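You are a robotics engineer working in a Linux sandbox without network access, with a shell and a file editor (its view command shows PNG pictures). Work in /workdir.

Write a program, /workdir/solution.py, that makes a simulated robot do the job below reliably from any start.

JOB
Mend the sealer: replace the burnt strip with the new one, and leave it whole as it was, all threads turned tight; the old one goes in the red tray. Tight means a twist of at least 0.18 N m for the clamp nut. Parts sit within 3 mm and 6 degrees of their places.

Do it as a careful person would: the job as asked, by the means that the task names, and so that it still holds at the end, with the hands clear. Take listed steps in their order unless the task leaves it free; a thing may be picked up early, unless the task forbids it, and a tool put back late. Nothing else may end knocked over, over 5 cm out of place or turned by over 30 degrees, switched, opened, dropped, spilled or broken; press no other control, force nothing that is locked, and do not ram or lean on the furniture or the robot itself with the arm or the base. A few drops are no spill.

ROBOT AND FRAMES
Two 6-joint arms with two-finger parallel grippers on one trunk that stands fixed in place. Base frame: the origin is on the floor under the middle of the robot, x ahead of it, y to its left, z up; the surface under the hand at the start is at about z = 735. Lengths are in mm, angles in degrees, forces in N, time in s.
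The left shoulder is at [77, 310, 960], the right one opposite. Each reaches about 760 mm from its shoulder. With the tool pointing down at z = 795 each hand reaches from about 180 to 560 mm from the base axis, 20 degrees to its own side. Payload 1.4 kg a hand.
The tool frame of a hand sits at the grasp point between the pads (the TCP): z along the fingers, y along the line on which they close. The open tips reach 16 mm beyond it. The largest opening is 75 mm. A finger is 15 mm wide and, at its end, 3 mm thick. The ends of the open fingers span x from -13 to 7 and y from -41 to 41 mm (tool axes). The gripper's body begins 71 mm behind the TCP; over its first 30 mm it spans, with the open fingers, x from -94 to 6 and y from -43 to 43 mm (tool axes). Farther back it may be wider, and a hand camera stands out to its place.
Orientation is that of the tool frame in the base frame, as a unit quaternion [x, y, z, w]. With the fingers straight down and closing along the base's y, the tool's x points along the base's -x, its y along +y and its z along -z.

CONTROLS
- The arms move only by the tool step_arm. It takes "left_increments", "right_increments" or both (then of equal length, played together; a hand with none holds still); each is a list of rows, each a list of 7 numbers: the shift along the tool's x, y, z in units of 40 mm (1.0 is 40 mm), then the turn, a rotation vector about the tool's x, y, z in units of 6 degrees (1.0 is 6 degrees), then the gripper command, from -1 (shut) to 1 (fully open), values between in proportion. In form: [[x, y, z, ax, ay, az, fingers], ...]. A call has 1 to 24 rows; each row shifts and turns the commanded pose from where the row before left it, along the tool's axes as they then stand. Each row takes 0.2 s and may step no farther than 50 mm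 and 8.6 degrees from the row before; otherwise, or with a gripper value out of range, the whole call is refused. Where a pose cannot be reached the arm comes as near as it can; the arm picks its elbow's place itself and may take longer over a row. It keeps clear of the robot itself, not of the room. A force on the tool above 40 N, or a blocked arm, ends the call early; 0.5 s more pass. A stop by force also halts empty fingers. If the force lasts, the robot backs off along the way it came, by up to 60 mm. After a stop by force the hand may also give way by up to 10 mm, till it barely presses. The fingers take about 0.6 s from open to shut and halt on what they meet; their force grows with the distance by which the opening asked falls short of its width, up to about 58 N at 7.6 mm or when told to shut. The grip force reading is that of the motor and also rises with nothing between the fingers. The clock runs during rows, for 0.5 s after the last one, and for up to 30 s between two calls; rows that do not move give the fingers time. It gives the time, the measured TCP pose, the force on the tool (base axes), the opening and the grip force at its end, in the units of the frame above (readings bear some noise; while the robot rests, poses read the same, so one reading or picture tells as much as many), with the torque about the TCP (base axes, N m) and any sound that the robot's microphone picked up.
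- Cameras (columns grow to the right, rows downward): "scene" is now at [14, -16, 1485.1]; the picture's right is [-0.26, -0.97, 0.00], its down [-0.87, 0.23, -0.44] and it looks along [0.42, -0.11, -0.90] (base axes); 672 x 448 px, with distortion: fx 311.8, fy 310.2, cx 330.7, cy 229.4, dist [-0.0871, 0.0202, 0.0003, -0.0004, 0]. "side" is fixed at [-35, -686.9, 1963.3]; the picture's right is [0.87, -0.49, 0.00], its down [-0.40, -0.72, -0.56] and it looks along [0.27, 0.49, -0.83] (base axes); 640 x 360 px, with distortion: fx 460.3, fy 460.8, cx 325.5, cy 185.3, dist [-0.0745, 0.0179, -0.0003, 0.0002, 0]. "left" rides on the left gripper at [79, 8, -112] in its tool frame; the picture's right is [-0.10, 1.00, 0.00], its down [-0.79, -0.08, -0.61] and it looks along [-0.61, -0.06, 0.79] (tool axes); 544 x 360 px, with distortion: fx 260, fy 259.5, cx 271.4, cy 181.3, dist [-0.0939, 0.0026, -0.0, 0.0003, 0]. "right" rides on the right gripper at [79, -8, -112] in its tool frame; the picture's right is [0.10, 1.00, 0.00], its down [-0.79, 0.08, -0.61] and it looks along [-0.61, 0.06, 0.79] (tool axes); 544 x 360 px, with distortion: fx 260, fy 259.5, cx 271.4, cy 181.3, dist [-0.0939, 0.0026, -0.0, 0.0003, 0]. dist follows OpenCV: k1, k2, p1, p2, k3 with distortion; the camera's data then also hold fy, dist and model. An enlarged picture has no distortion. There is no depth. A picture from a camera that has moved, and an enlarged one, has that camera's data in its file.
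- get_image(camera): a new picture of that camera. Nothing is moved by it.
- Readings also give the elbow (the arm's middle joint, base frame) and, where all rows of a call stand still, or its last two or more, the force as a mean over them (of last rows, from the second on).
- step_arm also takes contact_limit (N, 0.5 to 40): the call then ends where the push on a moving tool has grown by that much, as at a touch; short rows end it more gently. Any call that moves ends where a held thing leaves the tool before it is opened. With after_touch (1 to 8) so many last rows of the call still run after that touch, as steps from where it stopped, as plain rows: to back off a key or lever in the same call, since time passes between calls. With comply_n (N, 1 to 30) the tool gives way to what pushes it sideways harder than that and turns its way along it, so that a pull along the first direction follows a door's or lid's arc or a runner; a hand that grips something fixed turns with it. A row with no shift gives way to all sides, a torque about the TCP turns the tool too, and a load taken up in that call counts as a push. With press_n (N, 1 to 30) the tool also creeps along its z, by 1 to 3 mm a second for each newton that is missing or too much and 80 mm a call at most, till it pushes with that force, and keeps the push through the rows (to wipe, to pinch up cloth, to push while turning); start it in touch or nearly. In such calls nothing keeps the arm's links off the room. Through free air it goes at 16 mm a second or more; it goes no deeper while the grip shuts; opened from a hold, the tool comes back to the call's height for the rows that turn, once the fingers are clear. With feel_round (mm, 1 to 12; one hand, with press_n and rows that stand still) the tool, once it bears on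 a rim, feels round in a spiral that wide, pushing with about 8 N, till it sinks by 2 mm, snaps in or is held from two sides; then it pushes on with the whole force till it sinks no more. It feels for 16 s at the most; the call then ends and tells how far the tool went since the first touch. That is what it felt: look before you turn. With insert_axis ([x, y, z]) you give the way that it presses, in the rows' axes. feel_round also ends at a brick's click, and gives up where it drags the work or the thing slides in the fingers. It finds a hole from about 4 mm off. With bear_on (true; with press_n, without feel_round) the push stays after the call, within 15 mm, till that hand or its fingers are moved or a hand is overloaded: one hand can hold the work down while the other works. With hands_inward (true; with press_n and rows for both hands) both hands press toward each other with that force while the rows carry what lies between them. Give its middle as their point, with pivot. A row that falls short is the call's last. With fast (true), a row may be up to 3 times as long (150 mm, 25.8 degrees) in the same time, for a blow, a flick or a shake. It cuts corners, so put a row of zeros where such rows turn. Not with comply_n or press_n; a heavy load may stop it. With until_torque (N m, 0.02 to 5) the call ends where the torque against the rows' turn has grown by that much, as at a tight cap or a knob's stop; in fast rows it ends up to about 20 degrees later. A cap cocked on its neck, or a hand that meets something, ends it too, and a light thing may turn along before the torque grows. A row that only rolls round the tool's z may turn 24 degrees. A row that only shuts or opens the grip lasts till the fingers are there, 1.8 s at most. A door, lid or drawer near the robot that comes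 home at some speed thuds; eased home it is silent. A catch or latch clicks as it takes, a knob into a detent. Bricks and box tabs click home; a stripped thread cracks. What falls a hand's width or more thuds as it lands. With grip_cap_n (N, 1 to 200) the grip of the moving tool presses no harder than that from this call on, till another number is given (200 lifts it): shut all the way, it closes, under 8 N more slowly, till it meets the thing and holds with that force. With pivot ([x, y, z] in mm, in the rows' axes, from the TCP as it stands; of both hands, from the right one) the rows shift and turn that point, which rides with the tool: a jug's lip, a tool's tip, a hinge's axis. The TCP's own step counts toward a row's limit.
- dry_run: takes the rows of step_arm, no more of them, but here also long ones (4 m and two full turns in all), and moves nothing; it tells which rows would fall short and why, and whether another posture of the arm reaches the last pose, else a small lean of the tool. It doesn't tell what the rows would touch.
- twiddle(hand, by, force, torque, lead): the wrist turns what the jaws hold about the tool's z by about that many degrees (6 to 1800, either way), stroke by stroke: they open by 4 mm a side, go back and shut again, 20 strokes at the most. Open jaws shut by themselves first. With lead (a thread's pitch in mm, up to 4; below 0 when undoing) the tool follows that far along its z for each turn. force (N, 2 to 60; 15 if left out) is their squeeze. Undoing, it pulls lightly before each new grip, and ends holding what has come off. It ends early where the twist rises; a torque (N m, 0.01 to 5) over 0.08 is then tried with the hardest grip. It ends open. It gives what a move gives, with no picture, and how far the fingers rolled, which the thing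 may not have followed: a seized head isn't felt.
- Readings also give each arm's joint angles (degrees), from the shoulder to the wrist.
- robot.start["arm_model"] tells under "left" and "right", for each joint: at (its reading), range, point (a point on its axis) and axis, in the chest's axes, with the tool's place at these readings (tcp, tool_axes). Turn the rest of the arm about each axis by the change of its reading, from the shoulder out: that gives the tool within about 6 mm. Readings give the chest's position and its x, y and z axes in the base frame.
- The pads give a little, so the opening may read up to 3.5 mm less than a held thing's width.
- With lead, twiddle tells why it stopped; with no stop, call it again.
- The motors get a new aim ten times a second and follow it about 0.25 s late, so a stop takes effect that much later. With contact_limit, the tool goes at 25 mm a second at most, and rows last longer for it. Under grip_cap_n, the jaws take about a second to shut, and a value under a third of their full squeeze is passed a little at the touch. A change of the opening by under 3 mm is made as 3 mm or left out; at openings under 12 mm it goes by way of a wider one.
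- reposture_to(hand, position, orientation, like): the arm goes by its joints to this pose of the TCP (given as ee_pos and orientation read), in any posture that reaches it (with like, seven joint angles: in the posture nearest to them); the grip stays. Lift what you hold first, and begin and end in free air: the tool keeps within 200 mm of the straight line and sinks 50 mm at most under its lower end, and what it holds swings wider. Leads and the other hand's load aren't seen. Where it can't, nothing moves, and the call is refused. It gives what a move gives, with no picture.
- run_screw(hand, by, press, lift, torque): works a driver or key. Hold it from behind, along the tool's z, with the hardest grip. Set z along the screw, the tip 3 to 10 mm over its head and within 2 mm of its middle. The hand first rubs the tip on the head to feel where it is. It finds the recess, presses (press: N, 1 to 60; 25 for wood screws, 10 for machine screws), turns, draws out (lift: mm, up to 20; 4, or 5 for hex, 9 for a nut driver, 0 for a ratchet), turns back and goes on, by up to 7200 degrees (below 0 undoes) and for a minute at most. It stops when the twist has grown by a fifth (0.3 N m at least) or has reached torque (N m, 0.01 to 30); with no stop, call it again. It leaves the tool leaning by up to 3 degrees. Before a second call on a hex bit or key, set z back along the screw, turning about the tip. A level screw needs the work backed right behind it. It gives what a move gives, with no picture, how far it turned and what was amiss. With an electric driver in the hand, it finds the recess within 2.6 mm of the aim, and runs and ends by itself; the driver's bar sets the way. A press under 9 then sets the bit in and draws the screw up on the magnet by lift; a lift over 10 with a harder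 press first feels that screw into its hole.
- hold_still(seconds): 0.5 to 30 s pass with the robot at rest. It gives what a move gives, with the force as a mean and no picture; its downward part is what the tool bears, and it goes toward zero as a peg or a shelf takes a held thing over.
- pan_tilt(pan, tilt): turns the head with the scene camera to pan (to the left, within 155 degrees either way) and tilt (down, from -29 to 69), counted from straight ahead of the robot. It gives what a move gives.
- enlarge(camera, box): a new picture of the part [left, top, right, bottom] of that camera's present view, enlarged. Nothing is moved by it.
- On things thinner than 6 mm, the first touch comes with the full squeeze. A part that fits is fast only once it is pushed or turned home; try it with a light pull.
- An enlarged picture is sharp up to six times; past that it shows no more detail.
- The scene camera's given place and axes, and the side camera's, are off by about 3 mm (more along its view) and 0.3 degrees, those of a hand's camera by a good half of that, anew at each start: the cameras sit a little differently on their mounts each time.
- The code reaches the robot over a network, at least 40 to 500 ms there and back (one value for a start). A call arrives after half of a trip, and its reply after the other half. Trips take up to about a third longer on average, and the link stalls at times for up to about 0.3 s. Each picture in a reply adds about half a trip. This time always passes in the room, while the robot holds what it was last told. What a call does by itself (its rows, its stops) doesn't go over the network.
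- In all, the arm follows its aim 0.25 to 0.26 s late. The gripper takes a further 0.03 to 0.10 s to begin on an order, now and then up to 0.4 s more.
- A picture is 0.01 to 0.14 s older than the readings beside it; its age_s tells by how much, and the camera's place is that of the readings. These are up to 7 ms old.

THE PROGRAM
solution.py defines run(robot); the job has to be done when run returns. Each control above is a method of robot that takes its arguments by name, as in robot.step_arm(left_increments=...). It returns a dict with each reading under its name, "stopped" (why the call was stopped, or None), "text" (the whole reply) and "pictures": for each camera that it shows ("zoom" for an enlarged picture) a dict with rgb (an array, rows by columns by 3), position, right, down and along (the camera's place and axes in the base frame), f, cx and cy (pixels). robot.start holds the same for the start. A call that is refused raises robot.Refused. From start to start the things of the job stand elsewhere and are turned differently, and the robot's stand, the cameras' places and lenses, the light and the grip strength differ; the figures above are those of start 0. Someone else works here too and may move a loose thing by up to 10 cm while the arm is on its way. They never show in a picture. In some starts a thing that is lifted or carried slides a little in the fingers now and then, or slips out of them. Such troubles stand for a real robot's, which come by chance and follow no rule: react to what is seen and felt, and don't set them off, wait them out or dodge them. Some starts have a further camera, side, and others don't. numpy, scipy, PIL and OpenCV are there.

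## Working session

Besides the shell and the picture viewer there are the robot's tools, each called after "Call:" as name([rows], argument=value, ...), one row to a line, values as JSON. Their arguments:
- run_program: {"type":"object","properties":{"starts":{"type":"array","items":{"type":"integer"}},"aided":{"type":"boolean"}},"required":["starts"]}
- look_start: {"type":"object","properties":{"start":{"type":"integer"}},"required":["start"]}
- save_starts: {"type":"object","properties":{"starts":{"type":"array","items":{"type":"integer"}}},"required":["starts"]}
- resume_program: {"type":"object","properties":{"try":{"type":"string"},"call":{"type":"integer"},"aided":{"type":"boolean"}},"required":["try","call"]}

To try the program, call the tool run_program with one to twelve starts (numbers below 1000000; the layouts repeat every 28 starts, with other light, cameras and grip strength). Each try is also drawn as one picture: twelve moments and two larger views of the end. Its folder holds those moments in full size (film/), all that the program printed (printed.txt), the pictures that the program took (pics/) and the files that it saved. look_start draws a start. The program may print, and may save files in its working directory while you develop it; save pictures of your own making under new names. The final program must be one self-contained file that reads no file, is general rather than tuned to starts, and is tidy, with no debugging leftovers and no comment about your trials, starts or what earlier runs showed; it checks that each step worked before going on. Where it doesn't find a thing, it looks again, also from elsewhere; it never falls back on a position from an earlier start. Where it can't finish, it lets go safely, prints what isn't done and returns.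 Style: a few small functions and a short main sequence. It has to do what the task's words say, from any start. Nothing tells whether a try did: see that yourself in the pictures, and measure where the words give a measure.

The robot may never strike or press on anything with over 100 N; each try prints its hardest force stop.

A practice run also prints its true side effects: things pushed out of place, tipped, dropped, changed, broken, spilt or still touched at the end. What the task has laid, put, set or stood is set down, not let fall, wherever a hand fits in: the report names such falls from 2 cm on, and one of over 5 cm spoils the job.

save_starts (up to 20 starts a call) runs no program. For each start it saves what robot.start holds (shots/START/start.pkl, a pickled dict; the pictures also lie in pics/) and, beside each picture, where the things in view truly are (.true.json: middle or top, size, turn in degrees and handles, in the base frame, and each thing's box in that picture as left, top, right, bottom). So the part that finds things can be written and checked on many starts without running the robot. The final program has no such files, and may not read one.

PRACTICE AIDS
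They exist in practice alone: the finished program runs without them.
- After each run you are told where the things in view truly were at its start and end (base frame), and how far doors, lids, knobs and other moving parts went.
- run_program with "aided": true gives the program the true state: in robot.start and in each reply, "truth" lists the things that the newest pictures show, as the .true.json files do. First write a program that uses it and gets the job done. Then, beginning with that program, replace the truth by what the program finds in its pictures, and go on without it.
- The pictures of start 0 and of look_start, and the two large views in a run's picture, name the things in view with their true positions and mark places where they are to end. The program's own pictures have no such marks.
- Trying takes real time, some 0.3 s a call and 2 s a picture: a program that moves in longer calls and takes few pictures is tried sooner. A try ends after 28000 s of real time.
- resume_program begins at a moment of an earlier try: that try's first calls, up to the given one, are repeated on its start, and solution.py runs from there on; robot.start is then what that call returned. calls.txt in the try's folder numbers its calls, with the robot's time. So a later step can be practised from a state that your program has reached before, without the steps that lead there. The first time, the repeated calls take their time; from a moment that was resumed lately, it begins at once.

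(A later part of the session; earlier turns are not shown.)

View /workdir/tmp/a.png

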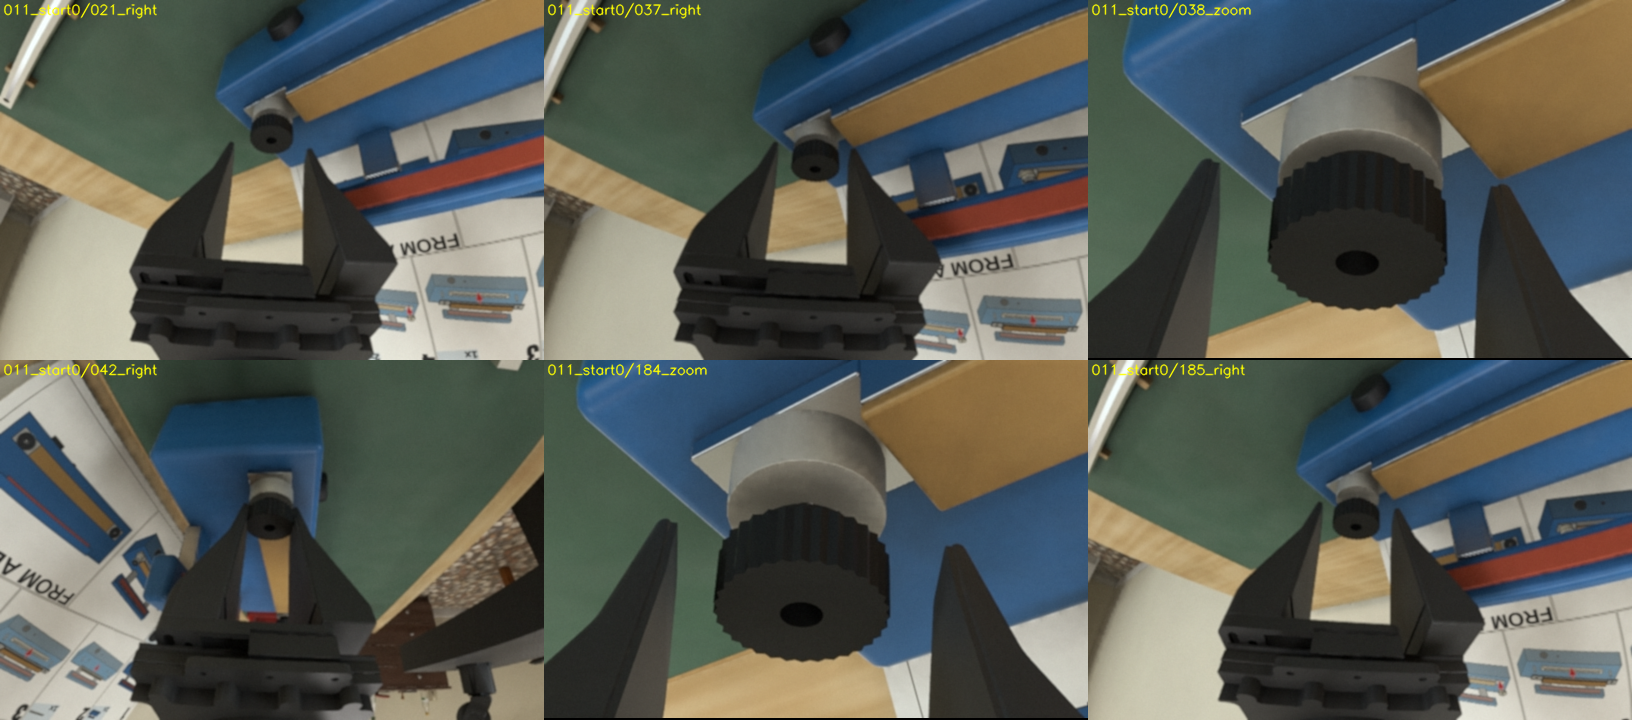

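```bash
cd /workdir && cat vis.py && ls -la . runs
```

```text
import numpy as np, cv2, pickle, itertools
from scipy.spatial.transform import Rotation as Rot
np.set_printoptions(precision=2,suppress=True,linewidth=160)
def unit(v): return v/np.linalg.norm(v,axis=-1,keepdims=True)
def pose(p=(0,0,0),R=None):
    T=np.eye(4);T[:3,3]=p
    if R is not None:T[:3,:3]=R
    return T
def twist(x): return pose(x[:3],Rot.from_rotvec(np.radians(x[3:6])).as_matrix())
def untwist(T): return np.r_[T[:3,3],np.degrees(Rot.from_matrix(T[:3,:3]).as_rotvec())]
def apply(T,P): return np.asarray(P)@T[:3,:3].T+T[:3,3]
inv=np.linalg.inv
class View:
    def __init__(s,pic):
        s.rgb=pic['rgb'].astype(np.float32)
        s.T=pose(pic['position'],Rot.from_matrix(np.array([pic['right'],pic['down'],pic['along']]).T).as_matrix())
        s.f=np.array([pic['f'],pic.get('fy',pic['f'])]);s.c=np.array([pic['cx'],pic['cy']]);s.dist=np.array(pic.get('dist',[0]*5),float)
        s.size=np.array(s.rgb.shape[1::-1])
    def px(s,C):
        x=C[...,:2]/np.maximum(C[...,2:],1.)
        r2=np.minimum((x*x).sum(-1,keepdims=True),2.6);k1,k2,p1,p2,_=s.dist
        xy=x[...,:1]*x[...,1:]
        return s.c+s.f*(x*(1+k1*r2+k2*r2*r2)+2*xy*[p1,p2]+(r2+2*x*x)*[p2,p1])
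    def project(s,P,T=None): return s.px(apply(inv(s.T if T is None else T),P))
    def ray(s,uv,T=None):
        K=np.array([[s.f[0],0,s.c[0]],[0,s.f[1],s.c[1]],[0,0,1]])
        x=cv2.undistortPointsIter(np.array(uv,float).reshape(-1,1,2),K,s.dist,None,None,(3,20,1e-4))[:,0]
        return np.c_[x,np.ones(len(x))]@(s.T if T is None else T)[:3,:3].T
    def hit(s,uv,axis,val,T=None):
        T=s.T if T is None else T
        d=s.ray(uv,T);return T[:3,3]+d*((val-T[axis,3])/d[:,axis])[:,None]
def load(run):
    st,log=pickle.load(open(f'runs/{run}/log.pkl','rb'));return st,log

from scipy.ndimage import map_coordinates, gaussian_filter1d
def features(rgb):
    r,g,b=np.log(np.moveaxis(rgb,-1,0)+8)
    return {'blue':np.clip((b-r-.15)/.5,0,1),'green':np.clip((g-r+.25)/.4,0,1)*np.clip((g-b+.15)/.2,0,1),'tan':np.clip((r-b-.1)/.6,0,1),'red':np.clip((r-g-.3)/.4,0,1)}
def box_outline(eye,lo,hi,r,gap):
    lo,hi=np.add(lo,r),np.subtract(hi,r);P=[];N=[];D=[];I=np.eye(3)
    for a in range(3):
        b,c=(a+1)%3,(a+2)%3
        n=int((hi[a]-lo[a])/gap)
        if n<1:continue
        for sb,sc in itertools.product((-1,1),repeat=2):
            p=np.zeros(3);p[b]=hi[b] if sb>0 else lo[b];p[c]=hi[c] if sc>0 else lo[c]
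            if (sb*(eye[b]-p[b])>0)==(sc*(eye[c]-p[c])>0):continue
            nn=unit(np.cross(I[a],eye-p));nn*=np.sign(nn@(sb*I[b]+sc*I[c]))
            P+=list(p+r*nn+np.outer(np.linspace(lo[a],hi[a],n+2)[1:-1],I[a]));N+=[nn]*n;D+=[I[a]]*n
    return np.array([P,N,D]).reshape(3,-1,3)
def rect_outline(lo,hi,z,gap):
    P=[];N=[];D=[];I=np.eye(3)
    for a in (0,1):
        n=int((hi[a]-lo[a])/gap)
        for s,e in((-1,lo),(1,hi)):
            P+=list(z*I[2]+e[1-a]*I[1-a]+np.outer(np.linspace(lo[a],hi[a],n+2)[1:-1],I[a]));N+=[s*I[1-a]]*n;D+=[I[a]]*n
    return np.array([P,N,D])
def hidden(eye,P,lo,hi):
    d=P-eye;d=np.where(abs(d)<1e-6,1e-6,d)
    a,b=(np.array(lo)-eye)/d,(np.array(hi)-eye)/d
    t0,t1=np.minimum(a,b).max(1),np.maximum(a,b).min(1)
    return (t0<t1)&(t0<1)&(t1>0)
G0=dict(bx0=-28,bx1=72,by=150,bz0=-58,br=4,lx0=56,lx1=72,ly=110,lz0=40,lz1=70,lr=3,rx0=53,ry=98,rz0=48,rz1=62,tx=12.5,ty=102,tz0=11,tz1=14,tr=1,mx0=-213,mx1=113,my=418,mz=-58)
def model(eye,G):
    g=type('G',(),G)
    B={'body':((g.bx0,-g.by,g.bz0),(g.bx1,g.by,0),g.br,'blue',6),
       'lid':((g.lx0,-g.ly,g.lz0),(g.lx1,g.ly,g.lz1),g.lr,'blue',8),
       'pad':((g.rx0,-g.ry,g.rz0),(g.lx0,g.ry,g.rz1),.5,'red',5),
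       'tan':((-g.tx,-g.ty,g.tz0),(g.tx,g.ty,g.tz1),g.tr,'tan',5)}
    occ=[(np.subtract(lo,1),np.add(hi,1),k) for k,(lo,hi,*_) in B.items()]+[((-15,s*120-17,1),(15,s*120+17,32),'n') for s in(-1,1)]+[((56,s*70-14,1),(73,s*70+14,40),'leg') for s in(-1,1)]+[((-40,-92,-44),(-29,-64,-14),'knob')]
    out=[]
    for k,(lo,hi,r,f,gap) in B.items():
        E=box_outline(eye,lo,hi,r,gap);out.append((k,f,E))
    out.append(('mat','green',rect_outline((g.mx0,-g.my),(g.mx1,g.my),g.mz,14)))
    res=[]
    for k,f,E in out:
        ok=np.ones(E.shape[1],bool)
        for lo,hi,kk in occ:
            if kk!=k and not(k=='pad' and kk=='lid' and eye[0]<56): ok&=~hidden(eye,E[0],lo,hi)
        res.append((k,f,E,ok))
    return res
def handmask(side):
    m=np.zeros((360,544),np.uint8)
    for poly in([(201,145),(213,170),(213,305),(150,320),(88,268),(170,185)],[(338,133),(440,212),(473,268),(430,335),(345,270),(333,160)],[(272,260),(440,260),(425,360),(140,360),(150,292),(272,292)]):
        p=np.array(poly)
        if side=='right':p[:,0]=544-p[:,0]
        cv2.fillPoly(m,[p],1)
    return cv2.dilate(m,np.ones((7,7)))>0
def sample(img,uv):
    return cv2.remap(img,uv[...,0].astype(np.float32),uv[...,1].astype(np.float32),cv2.INTER_LINEAR,borderMode=cv2.BORDER_REPLICATE)
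def lines(v,M,E,pivot):
    P,N,D=E;px=lambda Q:v.px(apply(M,Q))
    uv=px(P);t=unit(px(P+D*.1)-uv+1e-12);n=t[:,::-1]*[1,-1];n*=np.where(((px(P+N*.1)-uv)*n).sum(1)<0,-1,1)[:,None]
    g=np.stack([((px(P+e*.01)-uv)*n).sum(1)*100 for e in np.eye(3)],1)
    J=np.c_[g,np.radians(np.cross(P-pivot,g))]
    return uv,n,J
def step_response(v,feat,names,uv,n,reach,k=3):
    s=np.arange(-reach-k,reach+k+1);Q=uv[:,None]+n[:,None]*s[:,None]
    F=np.zeros(Q.shape[:2],np.float32)
    for f in set(names):F[names==f]=sample(feat[f],Q[names==f])
    ker=np.r_[np.ones(k),0,-np.ones(k)][None]/k
    R=cv2.filter2D(F,-1,ker)[:,k:-k]
    free=cv2.erode((sample(v.free,Q)>.99).astype(np.uint8),np.ones((1,2*k+1)))[:,k:-k]
    return np.clip(R,0,None)*free,free
def crossing(v,uv,n,k=3):
    s=np.arange(-k,k+.1,.5)
    for _ in range(2):
        C=sample(v.rgb,uv[:,None]+n[:,None]*s[:,None])
        a,b=C[:,:2].mean(1),C[:,-2:].mean(1);d=a-b
        w=np.clip(((C-b[:,None])*d[:,None]).sum(2)/((d*d).sum(1)[:,None]+1),0,1)
        uv=uv+n*((w.mean(1)-.5)*len(s)*.5)[:,None]
    return uv
def gather(v,M,G):
    parts=model(inv(M)[:3,3],G)
    E=np.concatenate([p[2] for p in parts],1);ok=np.concatenate([p[3] for p in parts])
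    names=np.concatenate([[p[1]]*len(p[3]) for p in parts]);ids=np.concatenate([[p[0]]*len(p[3]) for p in parts])
    C=apply(M,E[0]);uv=v.px(C)
    ok&=(C[:,2]>30)&(np.hypot(C[:,0],C[:,1])<1.6*C[:,2])&(uv>-30).all(1)&(uv<v.size+30).all(1)
    return E[:,ok],names[ok],ids[ok]
def fit(v,M,pivot,sig,G,rng=np.random.default_rng(0)):
    feat=features(cv2.GaussianBlur(v.rgb,(0,0),.7))
    about=lambda x:pose(pivot)@twist(x)@pose(-pivot)
    x0=np.zeros(6);M0=M;cov=np.diag(np.square(sig));W=inv(cov)
    for reach,blurs in((50,(12,8,6,4)),(16,(4,3,2))):
        E,names,ids=gather(v,M,G);uv,n,J=lines(v,M,E,pivot)
        R,free=step_response(v,feat,names,uv,n,reach);R=R+.2*(1-free)*0
        mu=np.zeros(6);C=cov if reach==50 else C*4+cov*.01
        for b in blurs:
            S=gaussian_filter1d(R,b,axis=1)*b;S[:,[0,-1]]=0
            X=rng.multivariate_normal(mu,C,1500);X[0]=mu
            sc=S[np.arange(len(S)),np.clip(np.rint(X@J.T).astype(int)+reach,0,2*reach)].sum(1)-.5*np.einsum('ij,jk,ik->i',X+x0,W,X+x0)
            el=X[np.argsort(-sc)[:40]];mu=el.mean(0);C=np.cov(el.T)*1.5
        x0=x0+mu;M=M0@about(x0)
    for reach,c in((8,3),(5,1.5),(3,.8),(3,.6)):
        E,names,ids=gather(v,M,G);uv,n,J=lines(v,M,E,pivot)
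        R,free=step_response(v,feat,names,uv,n,reach)
        j=R.argmax(1);ok=(R.max(1)>.35)&(j>0)&(j<2*reach)&free.all(1)
        q=crossing(v,uv+n*(j-reach)[:,None],n);r=((q-uv)*n).sum(1);dx=np.zeros(6)
        for _ in range(5):
            w=ok/(1+((r-J@dx)/c)**2)/1.
            H=J.T@(J*w[:,None])+W;dx=np.linalg.solve(H,J.T@(w*r)-W@x0)
        x0=x0+dx;M=M0@about(x0);r=r-J@dx
    return dict(M=M,x=x0,cov=inv(H),uv=uv,q=q,n=n,ok=ok,r=r,ids=ids,E=E,seen=free.all(1),J=J)
def draw(v,f,z=2):
    im=cv2.resize(np.clip(v.rgb[...,::-1],0,255).astype(np.uint8),None,fx=z,fy=z,interpolation=cv2.INTER_CUBIC)
    for u,ok,r in zip(f['uv'],f['ok'],f['r']):
        cv2.circle(im,tuple(int((a+.5)*z*16-8) for a in u),20,(0,255,0) if ok and abs(r)<1 else (0,255,255) if ok else (0,0,255),-1,cv2.LINE_AA,4)
    return im
def handview(pic,side):
    v=View(pic);fr=(~handmask(side)).astype(np.float32);fr[[0,-1]]=0;fr[:,[0,-1]]=0;v.free=fr;return v
.:
total 112
drwxr-xr-x  7 agent agent  4096 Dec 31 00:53 .
drwxr-xr-x 22 root  root   4096 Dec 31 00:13 ..
-rw-r--r--  1 agent agent  1612 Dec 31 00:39 ba.py
-rw-r--r--  1 agent agent   894 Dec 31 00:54 exp.py
-rw-r--r--  1 agent agent  1534 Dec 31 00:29 kin.py
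-rw-r--r--  1 agent agent  1782 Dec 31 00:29 lib0.py
-rw-r--r--  1 agent agent  4128 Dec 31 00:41 lib1.py
-rw-r--r--  1 agent agent  3787 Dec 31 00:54 lib2.py
-rw-r--r--  1 agent agent   864 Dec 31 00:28 mont.py
drwxr-xr-x  2 agent agent  4096 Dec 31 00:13 pics
drwxr-xr-x 14 agent agent  4096 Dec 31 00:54 runs
drwxr-xr-x 30 agent agent  4096 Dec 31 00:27 shots
-rw-r--r--  1 agent agent 17100 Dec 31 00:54 solution.py
drwxr-xr-x  3 agent agent  4096 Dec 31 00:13 start0
-rw-r--r--  1 agent agent  1226 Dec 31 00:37 t1.py
-rw-r--r--  1 agent agent  1744 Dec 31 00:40 t2.py
-rw-r--r--  1 agent agent  1739 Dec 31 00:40 t3.py
-rw-r--r--  1 agent agent   820 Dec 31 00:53 t4.py
drwxr-xr-x  2 agent agent  4096 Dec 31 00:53 tmp
-rw-r--r--  1 agent agent  8291 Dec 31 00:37 vis.py

runs:
total 56
drwxr-xr-x 14 agent agent 4096 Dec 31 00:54 .
drwxr-xr-x  7 agent agent 4096 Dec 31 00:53 ..
drwxr-xr-x  4 agent agent 4096 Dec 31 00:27 003_start0
drwxr-xr-x  4 agent agent 4096 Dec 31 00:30 004_start0
drwxr-xr-x  4 agent agent 4096 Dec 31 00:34 005_start0
drwxr-xr-x  4 agent agent 4096 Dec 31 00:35 005_start12
drwxr-xr-x  4 agent agent 4096 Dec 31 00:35 005_start21
drwxr-xr-x  4 agent agent 4096 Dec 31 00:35 005_start7
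drwxr-xr-x  4 agent agent 4096 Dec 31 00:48 006_start0
drwxr-xr-x  4 agent agent 4096 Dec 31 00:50 007_start0
drwxr-xr-x  4 agent agent 4096 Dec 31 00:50 008_start0
drwxr-xr-x  4 agent agent 4096 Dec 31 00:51 009_start0
drwxr-xr-x  4 agent agent 4096 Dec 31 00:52 010_start0
drwxr-xr-x  4 agent agent 4096 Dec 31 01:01 011_start0
```

```bash
cd /workdir && cat lib1.py && echo ------------- && cat lib2.py && echo ------------- && cat exp.py
```

```text
import json
G={'bx0': -29.82, 'bx1': 69.93, 'by': 150.01, 'bz0': -53.51, 'br': 5.42, 'lx0': 55.64, 'lx1': 71.94, 'ly': 109.39, 'lz0': 40.8, 'lz1': 69.66, 'lr': 3.2, 'rx0': 52.19, 'ry': 97.66, 'rz0': 48.49, 'rz1': 62.14, 'tx': 12.56, 'ty': 101.66, 'tz0': 11.35, 'tz1': 14, 'tr': 0.3, 'mx0': -210.83, 'mx1': 110.63, 'my': 417.22, 'mz': -58.67}
CAM={'left':twist([79.01,7.76,-111.57,-28.45,-31.39,91.78]),'right':twist([78.84,-7.73,-112.47,-30.57,-27.74,81.08])}
LOG=open('log.txt','w')
def log(*a): print(*a,file=LOG,flush=True)
def down(yaw,lean=(0,0,0)):
    return Rot.from_rotvec(np.radians(lean)).as_matrix()@Rot.from_euler('z',yaw,degrees=True).as_matrix()@np.diag([-1.,1,-1])
def nudge(T,e): return pose(T[:3,3]+e[:3],twist(e)[:3,:3]@T[:3,:3])
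def gap(A,B): return np.r_[A[:3,3]-B[:3,3],untwist(A@inv(B))[3:]]
def chain(m,q):
    T=pose((0,0,960.));o=[]
    for a,p,ax,qq in zip(m['at'],m['point'],m['axis'],q):
        if not any(ax): continue
        o.append((apply(T,p),T[:3,:3]@ax))
        T=T@pose(p)@twist(np.r_[0,0,0,np.multiply(ax,qq-a)])@pose(np.negative(p))
    return o,T@pose(m['tcp'],np.array(m['tool_axes']).T)
class Arm:
    def __init__(s,robot,side,S):
        s.robot,s.side,s.S=robot,side,S;s.model=robot.start['arm_model'][side]
        s.read(robot.start);s.cmd=s.T.copy();s.g=1.
        s.x=np.zeros(19);s.P=np.diag(np.array([2,2,2,2,2,3]+[.5,.5,1,1]+[3,3,3]+[1,1,1,.2,.2,.2])**2.)
    def read(s,r):
        s.r=r;k=s.side
        s.T=pose(r[k+'_ee_pos'],Rot.from_quat(r[k+'_orientation']).as_matrix())
        s.F=np.array(r[k+'_force']);s.M=np.array(r[k+'_moment']);s.open=r[k+'_opening'];s.q=np.array(r[k+'_joint angles'])
    def design(s):
        ax,T=chain(s.model,s.q);J=np.array([np.r_[np.radians(np.cross(a,T[:3,3]-p)),a] for p,a in ax]).T
        com=apply(T,[-40,0,-130]);lever=[np.cross(com-p,[0,0,-.01])@a for p,a in ax]
        return np.c_[J,(J*lever)[:,1:5],np.eye(6)[:,:3],np.eye(6)]
    def true(s): return nudge(s.T,s.design()@s.x)
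    def step(s,cmd,step=30,ang=7,still=0,**kw):
        rv=untwist(inv(s.cmd)@cmd)[3:];d=cmd[:3,3]-s.cmd[:3,3]
        n=int(max(1,np.ceil(np.linalg.norm(d)/step),np.ceil(np.linalg.norm(rv)/ang)));R=s.cmd[:3,:3];rows=[]
        for k in range(n):
            rows.append([*map(float,R.T@d/n/40),*map(float,rv/n/6),s.g]);R=R@twist(np.r_[0,0,0,rv/n])[:3,:3]
        rows+=[[0,0,0,0,0,0,s.g]]*still;T0=s.T
        for i in range(0,len(rows),24):
            r=s.robot.step_arm(**{s.side+'_increments':rows[i:i+24]},**kw)
            if r['stopped']:log('STOP',r['text']);break
        s.cmd=cmd;s.read(r)
        m=min(1,np.linalg.norm(gap(s.T,T0))/15)
        s.P[13:,13:]+=m*np.diag([.7,.7,.5,.12,.12,.15])**2
        return r
    def go(s,goal,**kw):
        return s.step(nudge(goal,-s.design()@s.x),**kw)
    def settle(s,goal,tol=.4,n=12):
        for k in range(n):
            e=gap(goal,s.true())
            if np.linalg.norm(e[:3])<tol and np.linalg.norm(e[3:])<.5:break
            s.step(nudge(s.cmd,e*.8))
        log('settle',k,gap(goal,s.true()))
    def look(s):
        r=s.robot.get_image(camera=s.side);v=handview(r['pictures'][s.side],s.side);A=s.design();T=s.true();cov=A@s.P@A.T
        f=fit(v,inv(T@CAM[s.side])@s.S,apply(inv(s.S),T[:3,3]),np.sqrt(np.diag(cov))*1.5,G)
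        e=gap(s.S@inv(f['M'])@inv(CAM[s.side]),T);K=s.P@A.T@inv(cov+f['cov']);s.x=s.x+K@e;s.P=s.P-K@A@s.P
        log('look',e,(f['ok']&(abs(f['r'])<1)).sum(),'at',gap(s.true(),s.S@pose((0,0,0),down(0))));s.truth=r.get('truth')
        return v
    def grip(s,mm,**kw):
        s.g=mm/37.5-1;r=s.step(s.cmd,still=2,**kw);log('grip',mm,s.open,r[s.side+'_gripper_force'],s.F)
    def show(s,tag=''):
        log(tag,'true',gap(s.true(),s.S)[:3],'lag',gap(s.T,s.cmd),'F',s.F,'M',s.M,'open',s.open,'q',s.q[[0,1,3,4,5,6]])
def things(r,*names): return [(t['name'],t['centre'],t['yaw'],t['tilt']) for t in r['truth'] if 'centre' in t and any(n in t['name'] for n in names)]
def setup(robot):
    c=np.array([t for t in robot.start['truth'] if t['name']=='strip cover'][0]['centre']);S=pose([c[0],c[1],804])
    return S,Arm(robot,'left',S),Arm(robot,'right',S)
-------------
def rot(v):
    return cv2.Rodrigues(np.radians(np.array(v,float)))[0]
def twist(x): return pose(x[:3],rot(x[3:6]))
def untwist(T): return np.r_[T[:3,3],np.degrees(cv2.Rodrigues(np.ascontiguousarray(T[:3,:3]))[0][:,0])]
def tipframe(tilt=20): return twist([0,0,16,0,tilt,0])
def at(F,x,y,z,yaw,tilt=20): return F@pose((x,y,z),down(yaw))@inv(tipframe(tilt))
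def design(model,q):
    ax,T=chain(model,q);p,a=np.array(ax).transpose(1,0,2);J=np.c_[np.radians(np.cross(a,T[:3,3]-p)),a].T
    lever=(np.cross(apply(T,[-40,0,-130])-p,[0,0,-.01])*a).sum(1)
    return T,J,np.c_[J,(J*lever)[:,1:5],np.eye(6)[:,:3],np.eye(6)]
IDX=[0,1,3,4,5,6]
def solve(model,goal,x,q=None):
    if q is None:
        sg=np.sign(model['point'][0][1]);az=np.degrees(np.arctan2(goal[1,3]-sg*300,goal[0,3]-60));yaw=np.degrees(np.arctan2(-goal[0,1],goal[1,1]))
        q=np.array([-sg*az,30,0,90,55,90,sg*(yaw-az)])
    q=np.array(q,float)
    for k in range(15):
        T,J,A=design(model,q);e=gap(goal,nudge(T,A@x))
        if np.abs(e).max()<.05:break
        q[IDX]+=np.clip(np.linalg.solve(J.T@J+1e-3*np.eye(6),J.T@e),-15,15)
    lim=np.array(model['range'])[IDX];lim[2,0]=20
    margin=np.minimum(q[IDX]-lim[:,0],lim[:,1]-q[IDX]).min() if np.abs(e).max()<.5 else -99
    return q,nudge(goal,-A@x),margin
FINGER=np.array([(6.5,0,16),(-6,0,16),(6.5,3.5,16),(-6,3.5,16),(7,24,-56),(-95,24,-56),(7,0,-71),(-95,0,-71),(-55,0,-30),(7,24,-71)])
def handview(pic,side,opening=75):
    v=View(pic);m=np.ones((360,544),np.uint8)
    for sg in(-1,1):
        cv2.fillConvexPoly(m,cv2.convexHull(v.px(apply(inv(CAM[side]),(FINGER+[0,opening/2,0])*[1,sg,1])).astype(np.int32)),0)
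    m[262:,100:445]=0;m=cv2.erode(m,np.ones((9,9)));m[[0,-1]]=0;m[:,[0,-1]]=0;v.free=m.astype(np.float32);return v
class Arm(Arm):
    def design(s): return design(s.model,s.q)[2]
    def play(s,poses,grips=None,**kw):
        rows=[];c=s.cmd;T0=s.T;cs=[]
        for i,T in enumerate(poses):
            d=untwist(inv(c)@T);c=T
            if grips is not None:s.g=grips[i]/37.5-1
            rows.append([*map(float,d[:3]/40),*map(float,d[3:]/6),s.g])
        for i in range(0,len(rows),24):
            r=s.robot.step_arm(**{s.side+'_increments':rows[i:i+24]},**kw)
            ex={k:v for k,v in r.items() if not k.startswith(('left','right','chest','head','clock','text','truth','pictures')) and v}
            if ex:log('EXTRA',ex)
            if r['stopped']:break
        s.cmd=c;s.read(r)
        m=min(1,np.linalg.norm(gap(s.T,T0))/15)
        s.P[13:,13:]+=m*np.diag([.7,.7,.5,.12,.12,.15])**2
        return r
    def path(s,goals):
        q=s.q;out=[]
        for g in goals:
            q,T,m=solve(s.model,g,s.x,q);out.append(T)
        return out
    def go(s,goal,step=30,**kw):
        q,T,m=solve(s.model,goal,s.x)
        if m<0:log('unreachable',q)
        D=pose(R=down(0));a,b=untwist(s.cmd@D),untwist(T@D)
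        n=int(max(1,np.ceil(np.linalg.norm((b-a)[:3])/step),np.ceil(np.linalg.norm((b-a)[3:])/7.5)))
        return s.play([twist(x)@D for x in np.linspace(a,b,n+1)[1:]],**kw)
    def look(s):
        r=s.robot.get_image(camera=s.side);v=handview(r['pictures'][s.side],s.side,s.open);A=s.design();T=s.true();cov=A@s.P@A.T
        f=fit(v,inv(T@CAM[s.side])@s.S,apply(inv(s.S),T[:3,3]),np.sqrt(np.diag(cov))*1.5,G)
        e=gap(s.S@inv(f['M'])@inv(CAM[s.side]),T);K=s.P@A.T@inv(cov+f['cov']);s.x=s.x+K@e;s.P=s.P-K@A@s.P
        log('look',e,(f['ok']&(abs(f['r'])<1)).sum(),'tip',s.tip());s.truth=r
        return v
    def tip(s): return gap(s.true()@tipframe(),s.S@pose((0,0,0),down(0)))[:3]
    def zoom(s,box=(200,100,344,195)):
        r=s.robot.enlarge(camera=s.side,box=list(box));s.truth=r;return r
    def show(s,tag=''):
        log(tag,'tip',s.tip(),'lag',gap(s.T,s.cmd),'F',s.F,'M',s.M,'open',s.open)
-------------
def run(robot):
    S,L,R=setup(robot)
    R.g=42/37.5-1
    R.go(at(S,-30,-120,110,20));R.look()
    R.go(at(S,0,-120,60,80));R.look()
    a,b=-40,80;z=20
    R.go(at(S,0,-120,45,a));R.settle(at(S,0,-120,45,a));R.look()
    R.go(at(S,0,-120,z,a),step=8);R.settle(at(S,0,-120,z,a));R.look();R.zoom()
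    for k in range(14):
        R.grip(0,grip_cap_n=30);R.show('shut')
        R.play(R.path([at(S,0,-120,z,y) for y in np.linspace(a,b,16)[1:]]));R.show('turned')
        R.look();log(things(R.truth,'nut'))
        c=R.cmd;R.step(nudge(c,np.r_[0,0,12,0,0,0.]));R.show('pull')
        if R.tip()[2]>z+6:break
        R.step(c)
        R.grip(42);R.show('open')
        z=20+[t for t in things(R.truth,'nut') if t[1][1]<S[1,3]][0][1][2]-826
        R.play(R.path([at(S,0,-120,z,y) for y in np.linspace(b,a,16)[1:]]));R.show('back')
        R.settle(at(S,0,-120,z,a),tol=1)
    R.zoom();R.look()
```

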